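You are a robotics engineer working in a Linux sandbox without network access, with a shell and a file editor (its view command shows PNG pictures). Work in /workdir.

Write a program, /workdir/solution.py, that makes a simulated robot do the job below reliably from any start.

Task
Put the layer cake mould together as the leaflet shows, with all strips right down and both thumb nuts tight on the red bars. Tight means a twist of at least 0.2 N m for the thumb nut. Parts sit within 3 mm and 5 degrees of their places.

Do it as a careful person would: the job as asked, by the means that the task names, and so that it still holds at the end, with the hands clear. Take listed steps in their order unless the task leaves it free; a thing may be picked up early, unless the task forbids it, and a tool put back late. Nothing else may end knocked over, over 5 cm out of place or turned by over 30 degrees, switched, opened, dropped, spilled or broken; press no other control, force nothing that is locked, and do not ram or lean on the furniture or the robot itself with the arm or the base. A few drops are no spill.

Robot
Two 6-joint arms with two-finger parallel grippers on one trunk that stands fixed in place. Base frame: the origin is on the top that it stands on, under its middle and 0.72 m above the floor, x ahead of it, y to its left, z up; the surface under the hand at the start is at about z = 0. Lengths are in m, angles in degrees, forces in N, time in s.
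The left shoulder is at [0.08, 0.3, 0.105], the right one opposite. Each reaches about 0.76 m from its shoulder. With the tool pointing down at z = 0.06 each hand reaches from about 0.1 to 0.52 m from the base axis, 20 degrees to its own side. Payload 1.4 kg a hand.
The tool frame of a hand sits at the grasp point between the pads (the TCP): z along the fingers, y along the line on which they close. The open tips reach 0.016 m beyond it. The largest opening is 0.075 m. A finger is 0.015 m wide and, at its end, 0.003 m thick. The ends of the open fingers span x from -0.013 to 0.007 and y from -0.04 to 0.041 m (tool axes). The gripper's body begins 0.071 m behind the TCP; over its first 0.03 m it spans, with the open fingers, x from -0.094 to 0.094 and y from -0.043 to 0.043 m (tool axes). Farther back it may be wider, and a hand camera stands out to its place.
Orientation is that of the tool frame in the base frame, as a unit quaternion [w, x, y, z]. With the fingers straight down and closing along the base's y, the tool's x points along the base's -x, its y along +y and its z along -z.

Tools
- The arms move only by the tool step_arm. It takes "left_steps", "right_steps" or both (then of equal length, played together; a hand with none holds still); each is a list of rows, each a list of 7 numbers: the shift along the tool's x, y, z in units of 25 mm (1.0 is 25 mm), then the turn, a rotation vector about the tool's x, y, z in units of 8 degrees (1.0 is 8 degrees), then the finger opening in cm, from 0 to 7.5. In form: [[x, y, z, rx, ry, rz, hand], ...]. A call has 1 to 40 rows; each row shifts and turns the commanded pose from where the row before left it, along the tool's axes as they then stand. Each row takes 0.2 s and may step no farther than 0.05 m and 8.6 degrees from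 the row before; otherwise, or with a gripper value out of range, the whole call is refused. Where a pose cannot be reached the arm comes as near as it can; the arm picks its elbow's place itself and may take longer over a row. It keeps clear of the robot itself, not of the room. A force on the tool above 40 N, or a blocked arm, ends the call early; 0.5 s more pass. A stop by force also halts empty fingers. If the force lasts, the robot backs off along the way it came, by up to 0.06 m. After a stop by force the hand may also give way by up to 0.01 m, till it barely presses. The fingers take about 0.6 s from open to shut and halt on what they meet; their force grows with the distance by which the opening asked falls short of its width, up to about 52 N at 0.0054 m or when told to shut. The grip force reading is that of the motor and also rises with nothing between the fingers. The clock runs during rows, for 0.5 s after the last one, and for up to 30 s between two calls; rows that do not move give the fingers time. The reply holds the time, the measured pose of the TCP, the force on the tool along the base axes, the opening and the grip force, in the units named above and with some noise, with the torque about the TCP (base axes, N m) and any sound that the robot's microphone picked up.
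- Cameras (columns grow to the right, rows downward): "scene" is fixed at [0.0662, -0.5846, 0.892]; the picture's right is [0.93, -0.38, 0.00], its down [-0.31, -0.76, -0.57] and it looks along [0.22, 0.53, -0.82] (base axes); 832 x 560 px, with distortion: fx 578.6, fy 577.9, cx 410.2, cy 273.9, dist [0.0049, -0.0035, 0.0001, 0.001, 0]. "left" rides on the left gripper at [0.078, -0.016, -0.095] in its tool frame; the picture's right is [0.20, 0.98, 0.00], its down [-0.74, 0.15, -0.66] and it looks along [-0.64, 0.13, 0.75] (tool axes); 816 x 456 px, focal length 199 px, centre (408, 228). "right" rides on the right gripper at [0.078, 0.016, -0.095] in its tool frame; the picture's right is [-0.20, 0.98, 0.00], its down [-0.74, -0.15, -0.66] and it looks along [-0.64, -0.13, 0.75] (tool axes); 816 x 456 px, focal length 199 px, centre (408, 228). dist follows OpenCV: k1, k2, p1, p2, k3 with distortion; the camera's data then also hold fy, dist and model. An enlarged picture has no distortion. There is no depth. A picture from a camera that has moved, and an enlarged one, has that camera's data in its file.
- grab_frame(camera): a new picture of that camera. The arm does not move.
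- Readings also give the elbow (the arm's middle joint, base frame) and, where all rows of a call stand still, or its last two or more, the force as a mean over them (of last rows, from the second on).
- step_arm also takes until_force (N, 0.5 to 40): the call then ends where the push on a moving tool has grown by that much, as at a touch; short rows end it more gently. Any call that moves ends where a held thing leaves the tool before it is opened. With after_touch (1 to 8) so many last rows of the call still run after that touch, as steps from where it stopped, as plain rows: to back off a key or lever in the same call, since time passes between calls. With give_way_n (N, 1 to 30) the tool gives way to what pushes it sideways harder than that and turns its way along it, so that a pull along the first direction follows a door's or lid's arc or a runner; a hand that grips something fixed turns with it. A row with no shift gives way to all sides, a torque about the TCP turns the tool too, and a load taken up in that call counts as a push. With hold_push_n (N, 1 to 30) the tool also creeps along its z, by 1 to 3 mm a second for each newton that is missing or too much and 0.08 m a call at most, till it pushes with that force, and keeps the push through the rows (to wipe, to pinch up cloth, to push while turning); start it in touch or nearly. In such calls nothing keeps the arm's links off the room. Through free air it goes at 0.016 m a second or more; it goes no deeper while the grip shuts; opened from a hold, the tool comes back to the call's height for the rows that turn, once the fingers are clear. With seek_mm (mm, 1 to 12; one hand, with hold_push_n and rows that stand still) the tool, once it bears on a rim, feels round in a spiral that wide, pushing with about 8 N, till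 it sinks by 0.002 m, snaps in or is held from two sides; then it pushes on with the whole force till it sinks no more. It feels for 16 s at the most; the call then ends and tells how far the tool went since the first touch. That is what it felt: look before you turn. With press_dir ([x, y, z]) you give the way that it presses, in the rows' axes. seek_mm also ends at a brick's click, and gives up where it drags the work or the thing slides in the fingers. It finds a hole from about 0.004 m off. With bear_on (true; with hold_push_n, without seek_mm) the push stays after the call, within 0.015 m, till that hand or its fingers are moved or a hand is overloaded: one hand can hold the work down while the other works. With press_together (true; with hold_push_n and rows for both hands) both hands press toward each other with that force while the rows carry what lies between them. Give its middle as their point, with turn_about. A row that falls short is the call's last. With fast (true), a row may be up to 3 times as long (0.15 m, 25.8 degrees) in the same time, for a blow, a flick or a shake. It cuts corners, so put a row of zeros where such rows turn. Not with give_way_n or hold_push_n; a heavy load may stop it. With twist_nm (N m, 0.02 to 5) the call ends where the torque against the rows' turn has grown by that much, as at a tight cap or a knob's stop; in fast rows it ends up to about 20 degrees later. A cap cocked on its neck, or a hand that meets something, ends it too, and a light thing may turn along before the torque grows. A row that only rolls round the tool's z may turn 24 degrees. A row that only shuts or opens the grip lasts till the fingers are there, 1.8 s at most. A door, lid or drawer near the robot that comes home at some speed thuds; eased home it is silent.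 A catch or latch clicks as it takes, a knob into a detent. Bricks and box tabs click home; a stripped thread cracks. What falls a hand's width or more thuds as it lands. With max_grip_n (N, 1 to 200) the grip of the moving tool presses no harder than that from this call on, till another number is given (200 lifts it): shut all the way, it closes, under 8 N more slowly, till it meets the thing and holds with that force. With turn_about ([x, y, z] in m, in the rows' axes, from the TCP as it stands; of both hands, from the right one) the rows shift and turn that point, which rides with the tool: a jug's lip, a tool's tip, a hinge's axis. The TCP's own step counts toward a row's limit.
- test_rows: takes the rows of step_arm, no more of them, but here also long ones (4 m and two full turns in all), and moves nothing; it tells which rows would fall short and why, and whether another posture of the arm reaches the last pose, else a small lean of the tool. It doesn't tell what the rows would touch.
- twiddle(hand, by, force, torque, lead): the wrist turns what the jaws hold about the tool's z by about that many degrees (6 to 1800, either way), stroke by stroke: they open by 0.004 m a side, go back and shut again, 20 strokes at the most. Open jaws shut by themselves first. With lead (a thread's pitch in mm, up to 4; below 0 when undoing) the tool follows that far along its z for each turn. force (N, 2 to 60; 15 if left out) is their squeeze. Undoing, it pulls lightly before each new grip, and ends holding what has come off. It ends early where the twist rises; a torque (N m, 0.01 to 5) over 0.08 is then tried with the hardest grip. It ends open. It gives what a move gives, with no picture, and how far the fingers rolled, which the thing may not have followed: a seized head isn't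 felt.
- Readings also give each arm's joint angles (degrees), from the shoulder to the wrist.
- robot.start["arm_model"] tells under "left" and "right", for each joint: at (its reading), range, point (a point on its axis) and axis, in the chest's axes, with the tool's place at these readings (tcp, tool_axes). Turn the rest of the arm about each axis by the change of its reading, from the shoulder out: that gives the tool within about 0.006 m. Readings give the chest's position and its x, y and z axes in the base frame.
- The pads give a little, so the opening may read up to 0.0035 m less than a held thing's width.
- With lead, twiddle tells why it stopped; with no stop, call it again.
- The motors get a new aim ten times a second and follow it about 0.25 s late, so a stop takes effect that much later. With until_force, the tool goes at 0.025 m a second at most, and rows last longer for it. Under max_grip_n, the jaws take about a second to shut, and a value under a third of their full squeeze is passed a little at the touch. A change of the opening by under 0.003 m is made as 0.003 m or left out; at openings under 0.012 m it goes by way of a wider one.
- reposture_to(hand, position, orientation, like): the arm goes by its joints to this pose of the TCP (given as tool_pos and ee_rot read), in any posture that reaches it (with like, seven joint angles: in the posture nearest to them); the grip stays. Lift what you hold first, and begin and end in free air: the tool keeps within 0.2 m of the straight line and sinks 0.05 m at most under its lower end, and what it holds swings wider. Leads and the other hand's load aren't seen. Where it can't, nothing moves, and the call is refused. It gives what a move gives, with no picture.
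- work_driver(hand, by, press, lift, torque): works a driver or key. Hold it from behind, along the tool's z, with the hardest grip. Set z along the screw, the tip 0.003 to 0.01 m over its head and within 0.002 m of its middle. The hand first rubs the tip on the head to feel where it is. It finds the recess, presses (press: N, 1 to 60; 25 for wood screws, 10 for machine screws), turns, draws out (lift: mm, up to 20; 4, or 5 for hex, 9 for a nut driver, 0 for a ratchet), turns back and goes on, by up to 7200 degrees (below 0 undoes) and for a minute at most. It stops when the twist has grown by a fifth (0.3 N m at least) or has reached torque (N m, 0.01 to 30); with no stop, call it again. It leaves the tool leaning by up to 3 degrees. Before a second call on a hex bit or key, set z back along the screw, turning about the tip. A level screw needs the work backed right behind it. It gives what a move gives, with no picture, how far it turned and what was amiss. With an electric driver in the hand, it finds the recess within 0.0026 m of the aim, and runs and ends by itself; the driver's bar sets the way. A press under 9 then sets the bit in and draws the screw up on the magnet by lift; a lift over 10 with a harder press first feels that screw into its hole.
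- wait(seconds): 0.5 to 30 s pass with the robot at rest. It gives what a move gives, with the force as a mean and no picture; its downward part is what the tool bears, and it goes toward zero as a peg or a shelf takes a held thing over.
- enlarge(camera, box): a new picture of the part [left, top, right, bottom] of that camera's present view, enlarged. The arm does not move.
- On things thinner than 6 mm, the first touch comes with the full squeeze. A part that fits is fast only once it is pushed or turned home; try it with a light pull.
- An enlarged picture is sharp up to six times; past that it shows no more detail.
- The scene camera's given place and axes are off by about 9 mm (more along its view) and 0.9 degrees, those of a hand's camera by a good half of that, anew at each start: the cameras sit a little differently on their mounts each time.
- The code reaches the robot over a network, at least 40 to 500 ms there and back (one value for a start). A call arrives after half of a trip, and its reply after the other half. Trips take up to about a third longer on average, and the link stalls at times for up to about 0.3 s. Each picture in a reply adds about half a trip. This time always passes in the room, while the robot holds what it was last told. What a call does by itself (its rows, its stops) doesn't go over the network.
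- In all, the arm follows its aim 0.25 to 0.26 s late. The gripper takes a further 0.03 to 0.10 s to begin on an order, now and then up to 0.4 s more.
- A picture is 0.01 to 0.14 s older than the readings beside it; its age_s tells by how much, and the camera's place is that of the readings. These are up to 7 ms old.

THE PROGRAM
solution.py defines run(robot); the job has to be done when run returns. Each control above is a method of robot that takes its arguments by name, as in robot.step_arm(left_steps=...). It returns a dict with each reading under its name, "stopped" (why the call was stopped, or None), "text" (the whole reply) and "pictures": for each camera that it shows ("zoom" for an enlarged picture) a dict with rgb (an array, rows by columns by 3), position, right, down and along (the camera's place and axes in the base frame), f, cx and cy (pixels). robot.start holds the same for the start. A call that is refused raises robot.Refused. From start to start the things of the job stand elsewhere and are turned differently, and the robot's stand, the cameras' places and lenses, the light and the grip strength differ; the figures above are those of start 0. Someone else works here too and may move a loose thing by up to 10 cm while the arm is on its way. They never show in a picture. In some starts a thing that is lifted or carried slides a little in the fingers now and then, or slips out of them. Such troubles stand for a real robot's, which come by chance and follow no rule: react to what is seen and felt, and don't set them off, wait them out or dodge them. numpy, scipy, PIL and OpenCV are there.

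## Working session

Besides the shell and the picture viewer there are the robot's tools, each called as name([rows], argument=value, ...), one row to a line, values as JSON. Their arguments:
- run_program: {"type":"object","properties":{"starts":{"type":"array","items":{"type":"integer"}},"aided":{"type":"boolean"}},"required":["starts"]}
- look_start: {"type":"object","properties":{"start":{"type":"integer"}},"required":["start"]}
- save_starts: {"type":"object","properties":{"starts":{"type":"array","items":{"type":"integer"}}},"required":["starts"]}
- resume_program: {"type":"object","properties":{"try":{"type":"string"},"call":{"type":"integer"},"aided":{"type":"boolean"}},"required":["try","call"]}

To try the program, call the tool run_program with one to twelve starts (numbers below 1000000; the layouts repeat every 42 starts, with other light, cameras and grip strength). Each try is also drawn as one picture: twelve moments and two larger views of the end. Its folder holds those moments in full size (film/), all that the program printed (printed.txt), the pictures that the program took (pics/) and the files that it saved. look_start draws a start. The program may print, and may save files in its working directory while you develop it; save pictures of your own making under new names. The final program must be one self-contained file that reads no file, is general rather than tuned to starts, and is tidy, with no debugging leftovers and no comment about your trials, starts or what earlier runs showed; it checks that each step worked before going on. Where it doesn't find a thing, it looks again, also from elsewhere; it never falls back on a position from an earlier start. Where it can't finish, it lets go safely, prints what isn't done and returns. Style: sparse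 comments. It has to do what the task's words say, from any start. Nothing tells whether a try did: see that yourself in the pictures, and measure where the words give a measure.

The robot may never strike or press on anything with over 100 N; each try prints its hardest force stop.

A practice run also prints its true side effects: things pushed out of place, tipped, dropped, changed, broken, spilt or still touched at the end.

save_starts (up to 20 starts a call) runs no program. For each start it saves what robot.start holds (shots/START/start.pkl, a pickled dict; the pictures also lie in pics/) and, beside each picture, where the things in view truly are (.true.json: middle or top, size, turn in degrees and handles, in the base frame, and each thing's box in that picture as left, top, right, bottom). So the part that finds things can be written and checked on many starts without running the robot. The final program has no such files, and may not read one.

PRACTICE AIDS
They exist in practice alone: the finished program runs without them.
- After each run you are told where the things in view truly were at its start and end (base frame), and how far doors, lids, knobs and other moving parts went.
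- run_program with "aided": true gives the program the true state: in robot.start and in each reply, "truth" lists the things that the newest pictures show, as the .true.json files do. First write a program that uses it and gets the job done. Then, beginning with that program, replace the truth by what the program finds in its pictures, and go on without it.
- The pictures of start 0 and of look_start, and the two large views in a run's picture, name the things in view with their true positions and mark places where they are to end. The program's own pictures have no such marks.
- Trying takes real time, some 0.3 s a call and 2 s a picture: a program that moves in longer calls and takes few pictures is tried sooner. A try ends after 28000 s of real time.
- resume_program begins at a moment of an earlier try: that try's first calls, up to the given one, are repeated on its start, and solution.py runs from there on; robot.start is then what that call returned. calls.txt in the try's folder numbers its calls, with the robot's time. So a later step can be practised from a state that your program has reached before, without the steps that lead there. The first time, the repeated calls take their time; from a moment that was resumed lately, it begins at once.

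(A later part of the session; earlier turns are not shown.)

run_program(starts=[123,124,125,126,127,128,129,130,132,133,134,180])

```text
start 123: the program ran to its end; ended at 1398 s after 634 calls; force stops 0; side effects: none; picture: runs/078_start123/film.png
truly, at the start (base frame, m): mould base plate middle [0.349, 0.051, 0.039], turned 16.0 degrees; long mould strip middle [0.197, 0.343, 0.031], turned -88.0 degrees; long mould strip middle [0.237, 0.344, 0.031], turned -88.0 degrees; long mould strip middle [0.277, 0.345, 0.031], turned -88.0 degrees; long mould strip middle [0.317, 0.346, 0.031], turned -88.0 degrees; cross mould strip middle [0.17, -0.23, 0.029], turned -76.0 degrees; cross mould strip middle [0.208, -0.22, 0.029], turned -76.0 degrees; cross mould strip middle [0.247, -0.211, 0.029], turned -76.0 degrees; clamp bar middle [0.336, -0.193, 0.008], turned -81.0 degrees; clamp bar middle [0.443, -0.172, 0.008], turned -108.0 degrees; thumb nut middle [0.402, 0.277, 0.008], turned 139.0 degrees; thumb nut middle [0.471, 0.27, 0.008], turned -122.0 degrees; long strip holder middle [0.257, 0.345, 0.011], turned -88.0 degrees; cross strip holder middle [0.208, -0.22, 0.011], turned -76.0 degrees; sieve middle [0.67, -0.39, 0.046], turned -100.0 degrees; leaflet middle [0.657, 0.109, 0.133], turned -79.0 degrees
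truly, at the end (base frame, m): mould base plate middle [0.349, 0.051, 0.039], turned 17.0 degrees; long mould strip middle [0.355, 0.029, 0.031], turned -163.0 degrees; long mould strip middle [0.368, -0.014, 0.031], turned -163.0 degrees; long mould strip middle [0.33, 0.116, 0.031], turned 17.0 degrees; long mould strip middle [0.343, 0.072, 0.031], turned 17.0 degrees; cross mould strip middle [0.296, 0.035, 0.033], turned -74.0 degrees; cross mould strip middle [0.349, 0.05, 0.033], turned -74.0 degrees; cross mould strip middle [0.402, 0.066, 0.033], turned -74.0 degrees; clamp bar middle [0.433, 0.077, 0.055], turned 107.0 degrees; clamp bar middle [0.265, 0.025, 0.055], turned -73.0 degrees; thumb nut middle [0.265, 0.026, 0.071], turned 114.0 degrees; thumb nut middle [0.434, 0.076, 0.071], turned 3.0 degrees; long strip holder middle [0.257, 0.345, 0.011], turned -88.0 degrees; cross strip holder middle [0.208, -0.22, 0.011], turned -76.0 degrees
Once more: the thumb nut has slid in the fingers

start 124: the program ran to its end; ended at 1136 s after 567 calls; force stops 0; side effects: none; picture: runs/078_start124/film.png
truly, at the start (base frame, m): mould base plate middle [0.273, -0.163, 0.039], turned -112.0 degrees; long mould strip middle [0.182, 0.107, 0.031], turned -74.0 degrees; long mould strip middle [0.22, 0.118, 0.031], turned -74.0 degrees; long mould strip middle [0.259, 0.129, 0.031], turned -74.0 degrees; long mould strip middle [0.297, 0.14, 0.031], turned -74.0 degrees; cross mould strip middle [0.227, -0.448, 0.029], turned -64.0 degrees; cross mould strip middle [0.262, -0.43, 0.029], turned -64.0 degrees; cross mould strip middle [0.298, -0.413, 0.029], turned -64.0 degrees; clamp bar middle [0.396, -0.435, 0.008],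 turned 92.0 degrees; clamp bar middle [0.468, -0.324, 0.008], turned 79.0 degrees; thumb nut middle [0.441, -0.019, 0.008], turned 84.0 degrees; thumb nut middle [0.438, 0.034, 0.008], turned 0.0 degrees; cross strip holder middle [0.262, -0.43, 0.011], turned -64.0 degrees; long strip holder middle [0.239, 0.123, 0.011], turned -74.0 degrees; leaflet middle [0.651, -0.131, 0.133], turned -90.0 degrees; sieve middle [0.67, -0.59, 0.046], turned -100.0 degrees
truly, at the end (base frame, m): mould base plate middle [0.273, -0.163, 0.039], turned -112.0 degrees; long mould strip middle [0.252, -0.154, 0.031], turned -112.0 degrees; long mould strip middle [0.294, -0.171, 0.031], turned -112.0 degrees; long mould strip middle [0.335, -0.188, 0.031], turned -112.0 degrees; long mould strip middle [0.21, -0.137, 0.031], turned -112.0 degrees; cross mould strip middle [0.273, -0.162, 0.033], turned -22.0 degrees; cross mould strip middle [0.252, -0.214, 0.033], turned -22.0 degrees; cross mould strip middle [0.293, -0.111, 0.033], turned -22.0 degrees; clamp bar middle [0.305, -0.08, 0.055], turned 157.0 degrees; clamp bar middle [0.24, -0.244, 0.055], turned 158.0 degrees; thumb nut middle [0.241, -0.245, 0.071], turned -13.0 degrees; thumb nut middle [0.306, -0.081, 0.071], turned 134.0 degrees; cross strip holder middle [0.262, -0.431, 0.011], turned -64.0 degrees; long strip holder middle [0.239, 0.123, 0.011], turned -74.0 degrees

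start 125: the program ran to its end; ended at 1118 s after 599 calls; force stops 0; side effects: none; picture: runs/078_start125/film.png
truly, at the start (base frame, m): mould base plate middle [0.262, 0.047, 0.039], turned 176.0 degrees; long mould strip middle [0.214, 0.334, 0.031], turned -89.0 degrees; long mould strip middle [0.254, 0.335, 0.031], turned -89.0 degrees; long mould strip middle [0.294, 0.335, 0.031], turned -89.0 degrees; long mould strip middle [0.334, 0.336, 0.031], turned -89.0 degrees; cross mould strip middle [0.23, -0.192, 0.029], turned -121.0 degrees; cross mould strip middle [0.264, -0.212, 0.029], turned -121.0 degrees; cross mould strip middle [0.298, -0.233, 0.029], turned -121.0 degrees; clamp bar middle [0.412, -0.295, 0.008], turned -82.0 degrees; clamp bar middle [0.48, 0.015, 0.008], turned -114.0 degrees; thumb nut middle [0.472, 0.179, 0.008], turned 120.0 degrees; thumb nut middle [0.535, 0.308, 0.008], turned 109.0 degrees; long strip holder middle [0.274, 0.335, 0.011], turned -89.0 degrees; cross strip holder middle [0.264, -0.212, 0.011], turned -121.0 degrees; sieve middle [0.67, -0.39, 0.046], turned -100.0 degrees; leaflet middle [0.681, 0.137, 0.133], turned -93.0 degrees
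truly, at the end (base frame, m): mould base plate middle [0.262, 0.047, 0.039], turned 176.0 degrees; long mould strip middle [0.267, 0.115, 0.031], turned 176.0 degrees; long mould strip middle [0.264, 0.07, 0.031], turned 176.0 degrees; long mould strip middle [0.257, -0.02, 0.031], turned 176.0 degrees; long mould strip middle [0.261, 0.025, 0.031], turned -4.0 degrees; cross mould strip middle [0.262, 0.047, 0.033], turned -94.0 degrees; cross mould strip middle [0.317, 0.043, 0.033], turned -94.0 degrees; cross mould strip middle [0.207, 0.051, 0.033], turned -94.0 degrees; clamp bar middle [0.174, 0.053, 0.055], turned 85.0 degrees; clamp bar middle [0.349, 0.042, 0.055], turned -95.0 degrees; thumb nut middle [0.174, 0.053, 0.071], turned 89.0 degrees; thumb nut middle [0.35, 0.041, 0.071], turned -173.0 degrees; long strip holder middle [0.272, 0.335, 0.011], turned -89.0 degrees; cross strip holder middle [0.264, -0.212, 0.011], turned -121.0 degrees
Once more: the long strip has slid in the fingers
Once more: the thumb nut has slid in the fingers

start 126: the program ran to its end; ended at 1200 s after 596 calls; force stops 0; side effects: none; picture: runs/078_start126/film.png
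truly, at the start (base frame, m): mould base plate middle [0.263, -0.048, 0.039], turned -108.0 degrees; long mould strip middle [0.209, 0.3, 0.031], turned -118.0 degrees; long mould strip middle [0.244, 0.282, 0.031], turned -118.0 degrees; long mould strip middle [0.279, 0.263, 0.031], turned -118.0 degrees; long mould strip middle [0.315, 0.244, 0.031], turned -118.0 degrees; cross mould strip middle [0.225, -0.337, 0.029], turned -60.0 degrees; cross mould strip middle [0.26, -0.317, 0.029], turned -60.0 degrees; clamp bar middle [0.429, -0.336, 0.008], turned 66.0 degrees; clamp bar middle [0.512, -0.274, 0.008], turned 88.0 degrees; thumb nut middle [0.438, 0.034, 0.008], turned 172.0 degrees; thumb nut middle [0.424, 0.208, 0.008], turned -94.0 degrees; long strip holder middle [0.262, 0.272, 0.011], turned -118.0 degrees; cross strip holder middle [0.225, -0.337, 0.011], turned -60.0 degrees; leaflet middle [0.613, 0.051, 0.133], turned -83.0 degrees; sieve middle [0.67, -0.49, 0.046], turned -100.0 degrees
truly, at the end (base frame, m): mould base plate middle [0.263, -0.048, 0.039], turned -109.0 degrees; long mould strip middle [0.199, -0.026, 0.031], turned 72.0 degrees; long mould strip middle [0.242, -0.04, 0.031], turned 72.0 degrees; long mould strip middle [0.284, -0.055, 0.031], turned 72.0 degrees; long mould strip middle [0.327, -0.069, 0.031], turned 71.0 degrees; cross mould strip middle [0.245, -0.099, 0.033], turned -19.0 degrees; cross mould strip middle [0.263, -0.047, 0.033], turned -19.0 degrees; cross mould strip middle [0.28, 0.005, 0.033], turned -19.0 degrees; clamp bar middle [0.235, -0.131, 0.055], turned -19.0 degrees; clamp bar middle [0.29, 0.035, 0.055], turned -19.0 degrees; thumb nut middle [0.291, 0.036, 0.071], turned -87.0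 degrees; thumb nut middle [0.235, -0.131, 0.071], turned 11.0 degrees; cross strip holder middle [0.225, -0.337, 0.011], turned -60.0 degrees; long strip holder middle [0.261, 0.272, 0.011], turned -118.0 degrees

start 127: the program ran to its end; ended at 1181 s after 616 calls; force stops 0; side effects: none; picture: runs/078_start127/film.png
truly, at the start (base frame, m): mould base plate middle [0.31, -0.134, 0.039], turned -8.0 degrees; long mould strip middle [0.288, 0.138, 0.031], turned -96.0 degrees; long mould strip middle [0.328, 0.134, 0.031], turned -96.0 degrees; long mould strip middle [0.368, 0.13, 0.031], turned -96.0 degrees; long mould strip middle [0.408, 0.126, 0.031], turned -96.0 degrees; cross mould strip middle [0.198, -0.384, 0.029], turned -113.0 degrees; cross mould strip middle [0.235, -0.4, 0.029], turned -113.0 degrees; cross mould strip middle [0.271, -0.416, 0.029], turned -113.0 degrees; clamp bar middle [0.398, -0.345, 0.008], turned -102.0 degrees; clamp bar middle [0.492, -0.415, 0.008], turned -85.0 degrees; thumb nut middle [0.509, -0.077, 0.008], turned 79.0 degrees; thumb nut middle [0.604, 0.133, 0.008], turned 49.0 degrees; cross strip holder middle [0.235, -0.4, 0.011], turned -113.0 degrees; long strip holder middle [0.348, 0.132, 0.011], turned -96.0 degrees
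truly, at the end (base frame, m): mould base plate middle [0.31, -0.134, 0.039], turned -8.0 degrees; long mould strip middle [0.301, -0.201, 0.031], turned 172.0 degrees; long mould strip middle [0.307, -0.157, 0.031], turned 172.0 degrees; long mould strip middle [0.313, -0.112, 0.031], turned -8.0 degrees; long mould strip middle [0.319, -0.068, 0.031], turned -8.0 degrees; cross mould strip middle [0.255, -0.127, 0.033], turned 82.0 degrees; cross mould strip middle [0.365, -0.142, 0.033], turned -98.0 degrees; cross mould strip middle [0.31, -0.134, 0.033], turned 82.0 degrees; clamp bar middle [0.396, -0.147, 0.055], turned 83.0 degrees; clamp bar middle [0.223, -0.123, 0.055], turned 82.0 degrees; thumb nut middle [0.397, -0.146, 0.071], turned 40.0 degrees; thumb nut middle [0.223, -0.122, 0.071], turned -62.0 degrees; cross strip holder middle [0.234, -0.399, 0.011], turned -113.0 degrees; long strip holder middle [0.348, 0.132, 0.011], turned -96.0 degrees
Once more: the long strip has slid in the fingers
Once more: the long strip has slid in the fingers
Once more: the clamp bar is not where it was

start 128: the program ran to its end; ended at 1107 s after 580 calls; force stops 0; side effects: none; picture: runs/078_start128/film.png
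truly, at the start (base frame, m): mould base plate middle [0.263, 0.058, 0.039], turned 1.0 degrees; long mould strip middle [0.207, 0.354, 0.031], turned -98.0 degrees; long mould strip middle [0.246, 0.349, 0.031], turned -98.0 degrees; long mould strip middle [0.286, 0.343, 0.031], turned -98.0 degrees; long mould strip middle [0.326, 0.338, 0.031], turned -98.0 degrees; cross mould strip middle [0.195, -0.254, 0.029], turned -75.0 degrees; cross mould strip middle [0.234, -0.243, 0.029], turned -75.0 degrees; cross mould strip middle [0.272, -0.233, 0.029], turned -75.0 degrees; clamp bar middle [0.38, -0.144, 0.008], turned -94.0 degrees; clamp bar middle [0.514, -0.065, 0.008], turned 84.0 degrees; thumb nut middle [0.502, 0.103, 0.008], turned -10.0 degrees; thumb nut middle [0.403, 0.393, 0.008], turned -163.0 degrees; long strip holder middle [0.266, 0.346, 0.011], turned -98.0 degrees; cross strip holder middle [0.234, -0.243, 0.011], turned -75.0 degrees; sieve middle [0.67, -0.39, 0.046], turned -100.0 degrees; leaflet middle [0.672, 0.16, 0.133], turned -84.0 degrees
truly, at the end (base frame, m): mould base plate middle [0.263, 0.058, 0.039], turned 1.0 degrees; long mould strip middle [0.264, 0.036, 0.031], turned -179.0 degrees; long mould strip middle [0.264, -0.009, 0.031], turned -179.0 degrees; long mould strip middle [0.263, 0.081, 0.031], turned 1.0 degrees; long mould strip middle [0.263, 0.125, 0.031], turned 1.0 degrees; cross mould strip middle [0.263, 0.058, 0.033], turned -89.0 degrees; cross mould strip middle [0.208, 0.057, 0.033], turned -89.0 degrees; cross mould strip middle [0.319, 0.059, 0.033], turned 91.0 degrees; clamp bar middle [0.175, 0.056, 0.055], turned -89.0 degrees; clamp bar middle [0.351, 0.059, 0.055], turned 90.0 degrees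; thumb nut middle [0.351, 0.059, 0.071], turned -35.0 degrees; thumb nut middle [0.175, 0.057, 0.071], turned 5.0 degrees; long strip holder middle [0.266, 0.346, 0.011], turned -98.0 degrees; cross strip holder middle [0.234, -0.243, 0.011], turned -75.0 degrees

start 129: the program ran to its end; ended at 1043 s after 568 calls; force stops 0; side effects: none; picture: runs/078_start129/film.png
truly, at the start (base frame, m): mould base plate middle [0.244, 0.05, 0.039], turned 14.0 degrees; long mould strip middle [0.213, 0.326, 0.031], turned -77.0 degrees; long mould strip middle [0.252, 0.335, 0.031], turned -77.0 degrees; long mould strip middle [0.291, 0.344, 0.031], turned -77.0 degrees; long mould strip middle [0.33, 0.353, 0.031], turned -77.0 degrees; cross mould strip middle [0.191, -0.181, 0.029], turned -121.0 degrees; cross mould strip middle [0.225, -0.201, 0.029], turned -121.0 degrees; cross mould strip middle [0.259, -0.222, 0.029], turned -121.0 degrees; clamp bar middle [0.378, -0.166, 0.008], turned 112.0 degrees; clamp bar middle [0.474, -0.251, 0.008], turned -103.0 degrees; thumb nut middle [0.461, 0.266, 0.008], turned -53.0 degrees; thumb nut middle [0.443, 0.21, 0.008], turned -69.0 degrees; long strip holder middle [0.272, 0.339, 0.011], turned -77.0 degrees; cross strip holder middle [0.225, -0.201, 0.011], turned -121.0 degrees; leaflet middle [0.623, 0.101, 0.133], turned -93.0 degrees; sieve middle [0.67, -0.39, 0.046], turned -100.0 degrees
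truly, at the end (base frame, m): mould base plate middle [0.243, 0.049, 0.039], turned 14.0 degrees; long mould strip middle [0.227, 0.115, 0.031], turned 14.0 degrees; long mould strip middle [0.238, 0.071, 0.031], turned 14.0 degrees; long mould strip middle [0.26, -0.016, 0.031], turned -166.0 degrees; long mould strip middle [0.249, 0.028, 0.031], turned -166.0 degrees; cross mould strip middle [0.19, 0.036, 0.033], turned -76.0 degrees; cross mould strip middle [0.244, 0.049, 0.033], turned -76.0 degrees; cross mould strip middle [0.297, 0.063, 0.033], turned -76.0 degrees; clamp bar middle [0.158, 0.027, 0.055], turned -75.0 degrees; clamp bar middle [0.329, 0.071, 0.055], turned -75.0 degrees; thumb nut middle [0.329, 0.071, 0.071], turned 38.0 degrees; thumb nut middle [0.158, 0.028, 0.071], turned -70.0 degrees; long strip holder middle [0.272, 0.339, 0.011], turned -77.0 degrees; cross strip holder middle [0.225, -0.201, 0.011], turned -121.0 degrees

start 130: the program ran to its end; ended at 1131 s after 575 calls; force stops 0; side effects: none; picture: runs/078_start130/film.png
truly, at the start (base frame, m): mould base plate middle [0.242, -0.046, 0.039], turned 10.0 degrees; long mould strip middle [0.243, 0.264, 0.031], turned -84.0 degrees; long mould strip middle [0.283, 0.268, 0.031], turned -84.0 degrees; long mould strip middle [0.322, 0.272, 0.031], turned -84.0 degrees; long mould strip middle [0.362, 0.276, 0.031], turned -84.0 degrees; cross mould strip middle [0.237, -0.35, 0.029], turned -78.0 degrees; cross mould strip middle [0.276, -0.341, 0.029], turned -78.0 degrees; cross mould strip middle [0.315, -0.333, 0.029], turned -78.0 degrees; clamp bar middle [0.394, -0.304, 0.008], turned -91.0 degrees; clamp bar middle [0.456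, -0.298, 0.008], turned 72.0 degrees; thumb nut middle [0.5, 0.038, 0.008], turned -10.0 degrees; thumb nut middle [0.434, 0.266, 0.008], turned -130.0 degrees; long strip holder middle [0.302, 0.27, 0.011], turned -84.0 degrees; cross strip holder middle [0.276, -0.341, 0.011], turned -78.0 degrees; sieve middle [0.67, -0.49, 0.046], turned -100.0 degrees; leaflet middle [0.664, -0.055, 0.133], turned -93.0 degrees
truly, at the end (base frame, m): mould base plate middle [0.242, -0.047, 0.039], turned 10.0 degrees; long mould strip middle [0.246, -0.069, 0.031], turned 10.0 degrees; long mould strip middle [0.238, -0.025, 0.031], turned 10.0 degrees; long mould strip middle [0.253, -0.113, 0.031], turned -170.0 degrees; long mould strip middle [0.23, 0.019, 0.031], turned 10.0 degrees; cross mould strip middle [0.187, -0.057, 0.033], turned 100.0 degrees; cross mould strip middle [0.241, -0.047, 0.033], turned 100.0 degrees; cross mould strip middle [0.296, -0.037, 0.033], turned 100.0 degrees; clamp bar middle [0.155, -0.062, 0.055], turned 100.0 degrees; clamp bar middle [0.328, -0.031, 0.055], turned 100.0 degrees; thumb nut middle [0.328, -0.031, 0.071], turned 178.0 degrees; thumb nut middle [0.155, -0.062, 0.071], turned -147.0 degrees; cross strip holder middle [0.276, -0.341, 0.011], turned -78.0 degrees; long strip holder middle [0.302, 0.27, 0.011], turned -84.0 degrees

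start 132: the program ran to its end; ended at 1052 s after 594 calls; force stops 0; side effects: none; picture: runs/078_start132/film.png
truly, at the start (base frame, m): mould base plate middle [0.303, -0.107, 0.039], turned 158.0 degrees; long mould strip middle [0.261, 0.179, 0.031], turned -87.0 degrees; long mould strip middle [0.3, 0.182, 0.031], turned -87.0 degrees; long mould strip middle [0.34, 0.184, 0.031], turned -87.0 degrees; long mould strip middle [0.38, 0.186, 0.031], turned -87.0 degrees; cross mould strip middle [0.24, -0.354, 0.029], turned -111.0 degrees; cross mould strip middle [0.278, -0.369, 0.029], turned -111.0 degrees; cross mould strip middle [0.315, -0.383, 0.029], turned -111.0 degrees; clamp bar middle [0.404, -0.37, 0.008], turned -93.0 degrees; clamp bar middle [0.471, -0.365, 0.008], turned -101.0 degrees; thumb nut middle [0.487, -0.088, 0.008], turned -81.0 degrees; thumb nut middle [0.522, 0.064, 0.008], turned -166.0 degrees; long strip holder middle [0.32, 0.183, 0.011], turned -87.0 degrees; cross strip holder middle [0.278, -0.369, 0.011], turned -111.0 degrees; sieve middle [0.67, -0.54, 0.046], turned -100.0 degrees; leaflet middle [0.663, 0.01, 0.133], turned -91.0 degrees
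truly, at the end (base frame, m): mould base plate middle [0.303, -0.107, 0.039], turned 158.0 degrees; long mould strip middle [0.276, -0.169, 0.031], turned 158.0 degrees; long mould strip middle [0.293, -0.127, 0.031], turned -22.0 degrees; long mould strip middle [0.311, -0.086, 0.031], turned -22.0 degrees; long mould strip middle [0.328, -0.044, 0.031], turned -22.0 degrees; cross mould strip middle [0.251, -0.086, 0.033], turned 67.0 degrees; cross mould strip middle [0.353, -0.128, 0.033], turned 67.0 degrees; cross mould strip middle [0.302, -0.107, 0.033], turned 68.0 degrees; clamp bar middle [0.221, -0.074, 0.055], turned 68.0 degrees; clamp bar middle [0.383, -0.14, 0.055], turned 68.0 degrees; thumb nut middle [0.384, -0.14, 0.071], turned 75.0 degrees; thumb nut middle [0.221, -0.073, 0.071], turned -40.0 degrees; cross strip holder middle [0.275, -0.368, 0.011], turned -110.0 degrees; long strip holder middle [0.32, 0.183, 0.011], turned -87.0 degrees
Once more: the clamp bar has slid in the fingers

start 133: the program ran to its end; ended at 1162 s after 583 calls; force stops 0; side effects: none; picture: runs/078_start133/film.png
truly, at the start (base frame, m): mould base plate middle [0.361, -0.202, 0.039], turned -175.0 degrees; long mould strip middle [0.126, 0.09, 0.031], turned -94.0 degrees; long mould strip middle [0.166, 0.087, 0.031], turned -94.0 degrees; long mould strip middle [0.206, 0.085, 0.031], turned -94.0 degrees; long mould strip middle [0.246, 0.082, 0.031], turned -94.0 degrees; cross mould strip middle [0.245, -0.441, 0.029], turned -102.0 degrees; cross mould strip middle [0.284, -0.449, 0.029], turned -102.0 degrees; cross mould strip middle [0.323, -0.457, 0.029], turned -102.0 degrees; clamp bar middle [0.397, -0.441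, 0.008], turned -91.0 degrees; clamp bar middle [0.46, -0.43, 0.008], turned -81.0 degrees; thumb nut middle [0.476, -0.05, 0.008], turned 27.0 degrees; thumb nut middle [0.45, 0.059, 0.008], turned 169.0 degrees; cross strip holder middle [0.284, -0.449, 0.011], turned -102.0 degrees; leaflet middle [0.635, -0.138, 0.133], turned -85.0 degrees; long strip holder middle [0.186, 0.086, 0.011], turned -94.0 degrees; sieve middle [0.67, -0.59, 0.046], turned -100.0 degrees
truly, at the end (base frame, m): mould base plate middle [0.361, -0.202, 0.039], turned -175.0 degrees; long mould strip middle [0.355, -0.134, 0.031], turned -175.0 degrees; long mould strip middle [0.366, -0.269, 0.031], turned -175.0 degrees; long mould strip middle [0.362, -0.224, 0.031], turned -175.0 degrees; long mould strip middle [0.359, -0.179, 0.031], turned -175.0 degrees; cross mould strip middle [0.36, -0.201, 0.033], turned 95.0 degrees; cross mould strip middle [0.306, -0.206, 0.033], turned 95.0 degrees; cross mould strip middle [0.415, -0.196, 0.033], turned 95.0 degrees; clamp bar middle [0.448, -0.193, 0.055], turned -86.0 degrees; clamp bar middle [0.273, -0.208, 0.055], turned 95.0 degrees; thumb nut middle [0.273, -0.209, 0.071], turned -68.0 degrees; thumb nut middle [0.448, -0.194, 0.071], turned 143.0 degrees; cross strip holder middle [0.284, -0.449, 0.011], turned -102.0 degrees; long strip holder middle [0.186, 0.086, 0.011], turned -94.0 degrees

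start 134: the program ran to its end; ended at 1091 s after 591 calls; force stops 0; side effects: none; picture: runs/078_start134/film.png
truly, at the start (base frame, m): mould base plate middle [0.22, -0.045, 0.039], turned 123.0 degrees; long mould strip middle [0.221, 0.238, 0.031], turned -94.0 degrees; long mould strip middle [0.261, 0.236, 0.031], turned -94.0 degrees; long mould strip middle [0.301, 0.233, 0.031], turned -94.0 degrees; long mould strip middle [0.341, 0.231, 0.031], turned -94.0 degrees; cross mould strip middle [0.175, -0.341, 0.029], turned -77.0 degrees; cross mould strip middle [0.214, -0.332, 0.029], turned -77.0 degrees; cross mould strip middle [0.253, -0.324, 0.029], turned -77.0 degrees; clamp bar middle [0.407, -0.329, 0.008], turned 90.0 degrees; clamp bar middle [0.497, -0.202, 0.008], turned 89.0 degrees; thumb nut middle [0.471, -0.054, 0.008], turned -18.0 degrees; thumb nut middle [0.523, 0.085, 0.008], turned 67.0 degrees; long strip holder middle [0.281, 0.235, 0.011], turned -94.0 degrees; cross strip holder middle [0.214, -0.332, 0.011], turned -77.0 degrees; sieve middle [0.67, -0.49, 0.046], turned -100.0 degrees; leaflet middle [0.682, -0.011, 0.133], turned -88.0 degrees
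truly, at the end (base frame, m): mould base plate middle [0.22, -0.045, 0.039], turned 123.0 degrees; long mould strip middle [0.277, -0.008, 0.031], turned -57.0 degrees; long mould strip middle [0.201, -0.058, 0.031], turned 123.0 degrees; long mould strip middle [0.164, -0.083, 0.031], turned -57.0 degrees; long mould strip middle [0.239, -0.033, 0.031], turned -57.0 degrees; cross mould strip middle [0.22, -0.045, 0.033], turned 33.0 degrees; cross mould strip middle [0.25, -0.091, 0.033], turned 34.0 degrees; cross mould strip middle [0.19, 0.001, 0.033], turned 33.0 degrees; clamp bar middle [0.172, 0.027, 0.055], turned -147.0 degrees; clamp bar middle [0.268, -0.119, 0.055], turned -147.0 degrees; thumb nut middle [0.268, -0.119, 0.071], turned 112.0 degrees; thumb nut middle [0.172, 0.028, 0.071], turned -159.0 degrees; cross strip holder middle [0.214, -0.332, 0.011], turned -77.0 degrees; long strip holder middle [0.281, 0.235, 0.011], turned -94.0 degrees

start 180: the program ran to its end; ended at 1157 s after 662 calls; force stops 0; side effects: none; picture: runs/078_start180/film.png
truly, at the start (base frame, m): mould base plate middle [0.406, 0.06, 0.039], turned -6.0 degrees; long mould strip middle [0.22, 0.319, 0.031], turned -90.0 degrees; long mould strip middle [0.26, 0.32, 0.031], turned -90.0 degrees; long mould strip middle [0.3, 0.32, 0.031], turned -90.0 degrees; long mould strip middle [0.34, 0.32, 0.031], turned -90.0 degrees; cross mould strip middle [0.222, -0.263, 0.029], turned -86.0 degrees; cross mould strip middle [0.262, -0.261, 0.029], turned -86.0 degrees; cross mould strip middle [0.302, -0.258, 0.029], turned -86.0 degrees; clamp bar middle [0.44, -0.177, 0.008], turned -104.0 degrees; clamp bar middle [0.519,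 -0.231, 0.008], turned 88.0 degrees; thumb nut middle [0.495, 0.264, 0.008], turned -29.0 degrees; thumb nut middle [0.416, 0.238, 0.008], turned -80.0 degrees; long strip holder middle [0.28, 0.32, 0.011], turned -90.0 degrees; cross strip holder middle [0.262, -0.261, 0.011], turned -86.0 degrees; sieve middle [0.67, -0.39, 0.046], turned -100.0 degrees; leaflet middle [0.667, 0.052, 0.133], turned -86.0 degrees
truly, at the end (base frame, m): mould base plate middle [0.407, 0.06, 0.039], turned -7.0 degrees; long mould strip middle [0.414, 0.126, 0.031], turned 173.0 degrees; long mould strip middle [0.409, 0.082, 0.031], turned 173.0 degrees; long mould strip middle [0.398, -0.007, 0.031], turned 174.0 degrees; long mould strip middle [0.403, 0.037, 0.031], turned 173.0 degrees; cross mould strip middle [0.351, 0.065, 0.033], turned -97.0 degrees; cross mould strip middle [0.406, 0.059, 0.033], turned -97.0 degrees; cross mould strip middle [0.461, 0.053, 0.033], turned -97.0 degrees; clamp bar middle [0.319, 0.069, 0.055], turned -97.0 degrees; clamp bar middle [0.494, 0.05, 0.055], turned 83.0 degrees; thumb nut middle [0.494, 0.049, 0.071], turned -99.0 degrees; thumb nut middle [0.319, 0.07, 0.071], turned -132.0 degrees; long strip holder middle [0.28, 0.32, 0.011], turned -90.0 degrees; cross strip holder middle [0.262, -0.261, 0.011], turned -86.0 degrees
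```

```bash
cd /workdir; cmp solution.py dev/solution_078.py && echo same; cat tmp/ends.py; python tmp/ends.py 078; ls runs/078_start123; for d in runs/078_*; do echo "$d: $(cat $d/printed.txt | tr '\n' '|')"; done; tail -15 runs/078_start123/calls.txt | cut -c1-300
```

```text
same
import glob,cv2,numpy as np,sys
tiles=[]
for d in sorted(glob.glob(f'runs/{sys.argv[1]}_start*')):
    best=None
    for f in sorted(glob.glob(d+'/pics/*.png'))[-4:]:
        im=cv2.imread(f);b,g,r=[im[...,i].astype(float)+6 for i in range(3)]
        m=((r/g>2.2)&(r/b>2.2)&(r>70)&(abs(np.log(g/b))<.6)).astype(np.uint8);m=cv2.morphologyEx(m,cv2.MORPH_OPEN,np.ones((4,4),np.uint8))
        ys,xs=np.nonzero(m)
        if len(xs) and ys.min()>3 and (best is None or len(xs)>best[0]): best=len(xs),im,int(np.median(xs)/2+(xs.min()+xs.max())/4),int((ys.min()+ys.max())/2)
    if best is None: best=0,im,408,150
    _,im,x,y=best;x=np.clip(x,190,816-190);y=np.clip(y,140,456-140)
    t=im[y-140:y+140,x-190:x+190].copy();cv2.putText(t,d.split('start')[1],(4,18),0,.6,(0,255,255),2);tiles.append(t)
while len(tiles)%4: tiles.append(0*t)
cv2.imwrite('tmp/m.png',np.vstack([np.hstack(tiles[i:i+4]) for i in range(0,len(tiles),4)]))
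calls.txt
film
film.png
pics
printed.txt
solution.py
runs/078_start123: Once more: the thumb nut has slid in the fingers|
runs/078_start124: 
runs/078_start125: Once more: the long strip has slid in the fingers|Once more: the thumb nut has slid in the fingers|
runs/078_start126: 
runs/078_start127: Once more: the long strip has slid in the fingers|Once more: the long strip has slid in the fingers|Once more: the clamp bar is not where it was|
runs/078_start128: 
runs/078_start129: 
runs/078_start130: 
runs/078_start132: Once more: the clamp bar has slid in the fingers|
runs/078_start133: 
runs/078_start134: 
runs/078_start180: 
620 1371.7 s step_arm
621 1372.2 s grab_frame
622 1376.3 s reposture_to
623 1377.7 s step_arm
624 1378.2 s grab_frame
625 1381.1 s reposture_to
626 1382.5 s step_arm
627 1385.6 s reposture_to
628 1387.0 s step_arm
629 1387.5 s grab_frame
630 1391.8 s reposture_to
631 1393.2 s step_arm
632 1393.7 s grab_frame
633 1396.8 s reposture_to
634 1398.3 s step_arm
```

View /workdir/tmp/m.png

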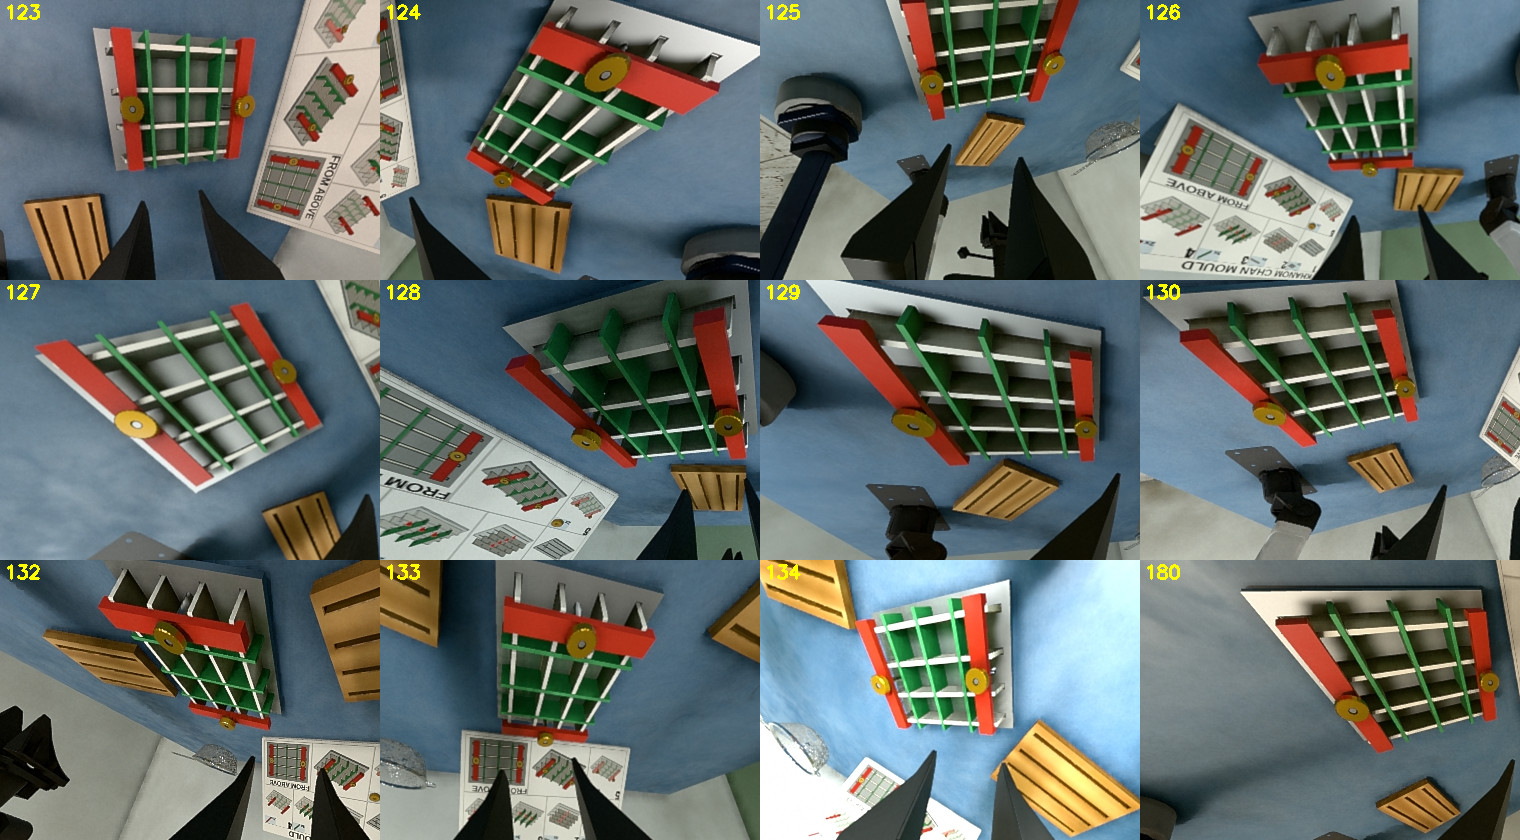

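```bash
cd /workdir; cmp solution.py runs/078_start180/solution.py && echo "same as the tried file"; grep -nE '^(import|from) ' solution.py; grep -nE 'open\(|pickle|truth|imwrite|np\.load|note\(|TODO|debug' solution.py; grep -n 'print(' solution.py; grep -n '#' solution.py | sed 's/.*#/#/' ; sed -n '/def screw/,$p' solution.py
```

```text
same as the tried file
7:from contextlib import suppress
8:from copy import copy
9:from typing import NamedTuple
11:import cv2
12:import numpy as np
13:from numpy.linalg import inv, norm, solve
14:from scipy.optimize import linear_sum_assignment
15:from scipy.spatial import KDTree
16:from scipy.spatial.transform import Rotation
1752:                print("Once more:", trouble)
1891:                print(f"Not done: {missing} of the {len(parts)} {parts[0].shape.name}s.")
1899:        print("Giving up:", trouble)
# Geometry
# Shapes
# A finger's corners in the tool frame, with y counted outward from its pad.
# How a part may lie when it has fallen, and on what level.
# Belief
# Vision
# Arms
# lag at which a joint moves
# what the arm's model leaves over
# Spheres (x, y, z, radius) that fill the gripper's body and camera, in the tool frame.
# near a straight elbow the readings mislead
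# The tool's place is read more finely than the angles.
# the wrist has met its end
# Seeing
# of a part that is let go
# of one that falls into a slot or a place
# of a strip that falls over
# how far aside and up such a strip lies, if over the plate's edge
# the least likeness at which a thing counts as seen
# tool poses at which a step went wrong
# Where it lies depends on where the camera really is.
# its colour doesn't tell it from the plate
# Planning
# further margin to the limits in free air
# and in turning a nut
# where the pads meet, in the tool frame
# the lean in degrees at which the fingers' ends are level
# tool poses on the way to a part in the other hand
# how much more the fingers open for it
# detours that draw the arm in
# A flat strip is so low that the fingers have to be pressed down beside it.
# where the fingers stand out below it
# held by its very edge
# a strip on the table may topple
# Out of a tight spot, any detour will do that soon gains room.
# The job
# of a part in the fingers
# of a thing on the table
# the same, when it slides in earnest
# of a bar on its stud
# of a part in one hand as the other sees it
# the studs' thread; N m to tighten to
# so near, the fingers catch a strip that starts to tip
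    def screw(self, nut, place):
        """Turns a nut down stroke by stroke until the twist twice stops the hand."""
        self.find(self.plate)
        bar = self.occupant(BAR, place)
        if self.askew(bar):
            self.straighten(bar)
        hand, grips = self.stroke(nut, place)
        feed = np.linspace(0, PITCH * (len(grips) - 1) / 36, len(grips))

        def path(lift=0):
            height = np.clip(self.offset(nut, place)[2], 0, 8)
            return hand.angles(upright(z=np.maximum(height - feed, 0) + lift) @ place.world() @ grips)[0]

        self.use(hand)
        hand.opening = KINDS[NUT].opening
        self.travel(hand, path()[len(grips) // 2])
        self.check(hand, self.plate)
        self.descend(hand, hand.poses(path(5)[len(grips) // 2]))
        stops = 0
        for _ in range(int(10 / feed[-1]) + 4):
            back = path(5)
            hand.follow([*back[norm(back - hand.arm.q, axis=1).argmin()::-1], path()[0]], turn=15)
            nut.loosen(spread(0.1, 0.1, 1, 0.2, 0.2, 0))
            bar.loosen(SWIVEL)
            self.check(hand, self.plate)
            if self.askew(bar) and self.offset(nut, place)[2] > 1:
                raise Trouble("the clamp bar has turned")
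            forth = path()
            hand.settle(hand.poses(forth[0]), 2.5)
            if norm(hand.miss(forth[0])[:2]) > 5:
                raise Trouble("the fingers don't get to the thumb nut")
            hand.grip(0)
            gripped = hand.holds(KINDS[NUT].width)
            stopped = gripped and hand.follow(forth, turn=3 if stops else 7.5, free=False, twist_nm=TWIST)
            if stopped:
                hand.relax()
            hand.grip(KINDS[NUT].opening)
            stops = stops + 1 if stopped and "torque" in stopped else 0
            if stops > 1 and self.offset(nut, place)[2] < 1.5:
                return hand.rise(12)
        raise Trouble("a thumb nut does not get tight")

    def next_part(self, parts, places):
        """The part and the place to do next: the hardest, while there is most room.

        Of the cross strips it is the easiest, for until one is in, the long strips tip over readily.
        """
        for body in (self.plate, *(part.parent or part for part in parts)):
            self.find(body)
        costs = np.array([[self.transfer(part, part.world(), place).cost for place in places] for part in parts])
        rows, columns = linear_sum_assignment(np.minimum(costs, 20))
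        for row, column in sorted(zip(rows, columns), key=costs.__getitem__, reverse=parts[0].shape is not CROSS):
            if self.plan(parts[row], places[column]).cost < np.inf:
                return parts[row], places[column]
        self.leaflet_worth = 0
        for hand in self.hands:
            for view in self.tour(hand, mapped(parts[0].world(), parts[0].shape.points), 1):
                self.scan(view)
        raise Trouble(f"no hand can bring a {parts[0].shape.name} to its place")

    def assemble(self):
        self.persist(self.survey)
        for shape, group in ((LONG, self.longs), (CROSS, self.crosses), (BAR, self.bars), (NUT, self.nuts)):
            parts, places = list(group), self.places[shape]
            for _ in range(3 * len(group)):
                part, place = self.persist(self.next_part, parts, places)
                if self.persist(self.install, part, place):
                    if shape is NUT:
                        self.persist(self.screw, part, place)
                    self.done[part] = place
                    parts.remove(part)
                    places = [other for other in places if other is not place]
                if not parts:
                    break
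            else:
                raise Trouble(f"a {shape.name} can't be got at")
        self.persist(self.inspect)

    def inspect(self):
        """Looks the mould over from several sides; only parts that sit true stay counted as done."""
        self.find(self.plate)
        for part in self.done:
            part.loosen(SETTLING + SWIVEL * (part.shape is BAR))
        points = mapped(self.plate.world(), border(100, 80, 50))
        fits = [self.confirm(view, self.plate) for hand in self.hands for view in self.tour(hand, points, 2)]
        if not any(fits):
            self.plate.forget()
            raise Trouble("the mould can't be made out")
        for part, place in list(self.done.items()):
            offset, support = self.offset(part, place), max(fit.support(part) for fit in fits if fit)
            if support < 0.4 or norm(offset[:3]) > 3 or norm(offset[3:5 if part.shape is NUT else 6]) > 5 * DEG:
                del self.done[part]

    def let_go(self, hand):
        """Sets down what the hand holds: in a free place, on the table or else right where it is."""
        part = hand.held
        for places in (self.vacancies(part), self.clearings(part)):
            with suppress(Trouble, self.robot.Refused):
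                move = cheapest(self.transfer(part, None, place) for place in places)
                if hand.held and move.cost < np.inf:
                    self.put(hand, move.place)
        if hand.held:
            with suppress(Trouble, self.robot.Refused):
                down = raised(hand.tool.world(), -part.world()[2, 3])[0]
                hand.follow(hand.straight(down), 5, free=False, until_force=12)
            hand.grip(KINDS[part.shape].opening)
            hand.held = None

    def finish(self):
        """Gets the hands clear and tells what is not done."""
        for hand in sorted(self.hands, key=lambda hand: hand is not self.active):
            with suppress(Exception):
                if hand.held:
                    self.let_go(hand)
                self.park(hand)
        for parts in (self.longs, self.crosses, self.bars, self.nuts):
            missing = len(set(parts) - set(self.done))
            if missing:
                print(f"Not done: {missing} of the {len(parts)} {parts[0].shape.name}s.")


def run(robot):
    job = Job(robot)
    try:
        job.assemble()
    except Exception as trouble:
        print("Giving up:", trouble)
    job.finish()
```

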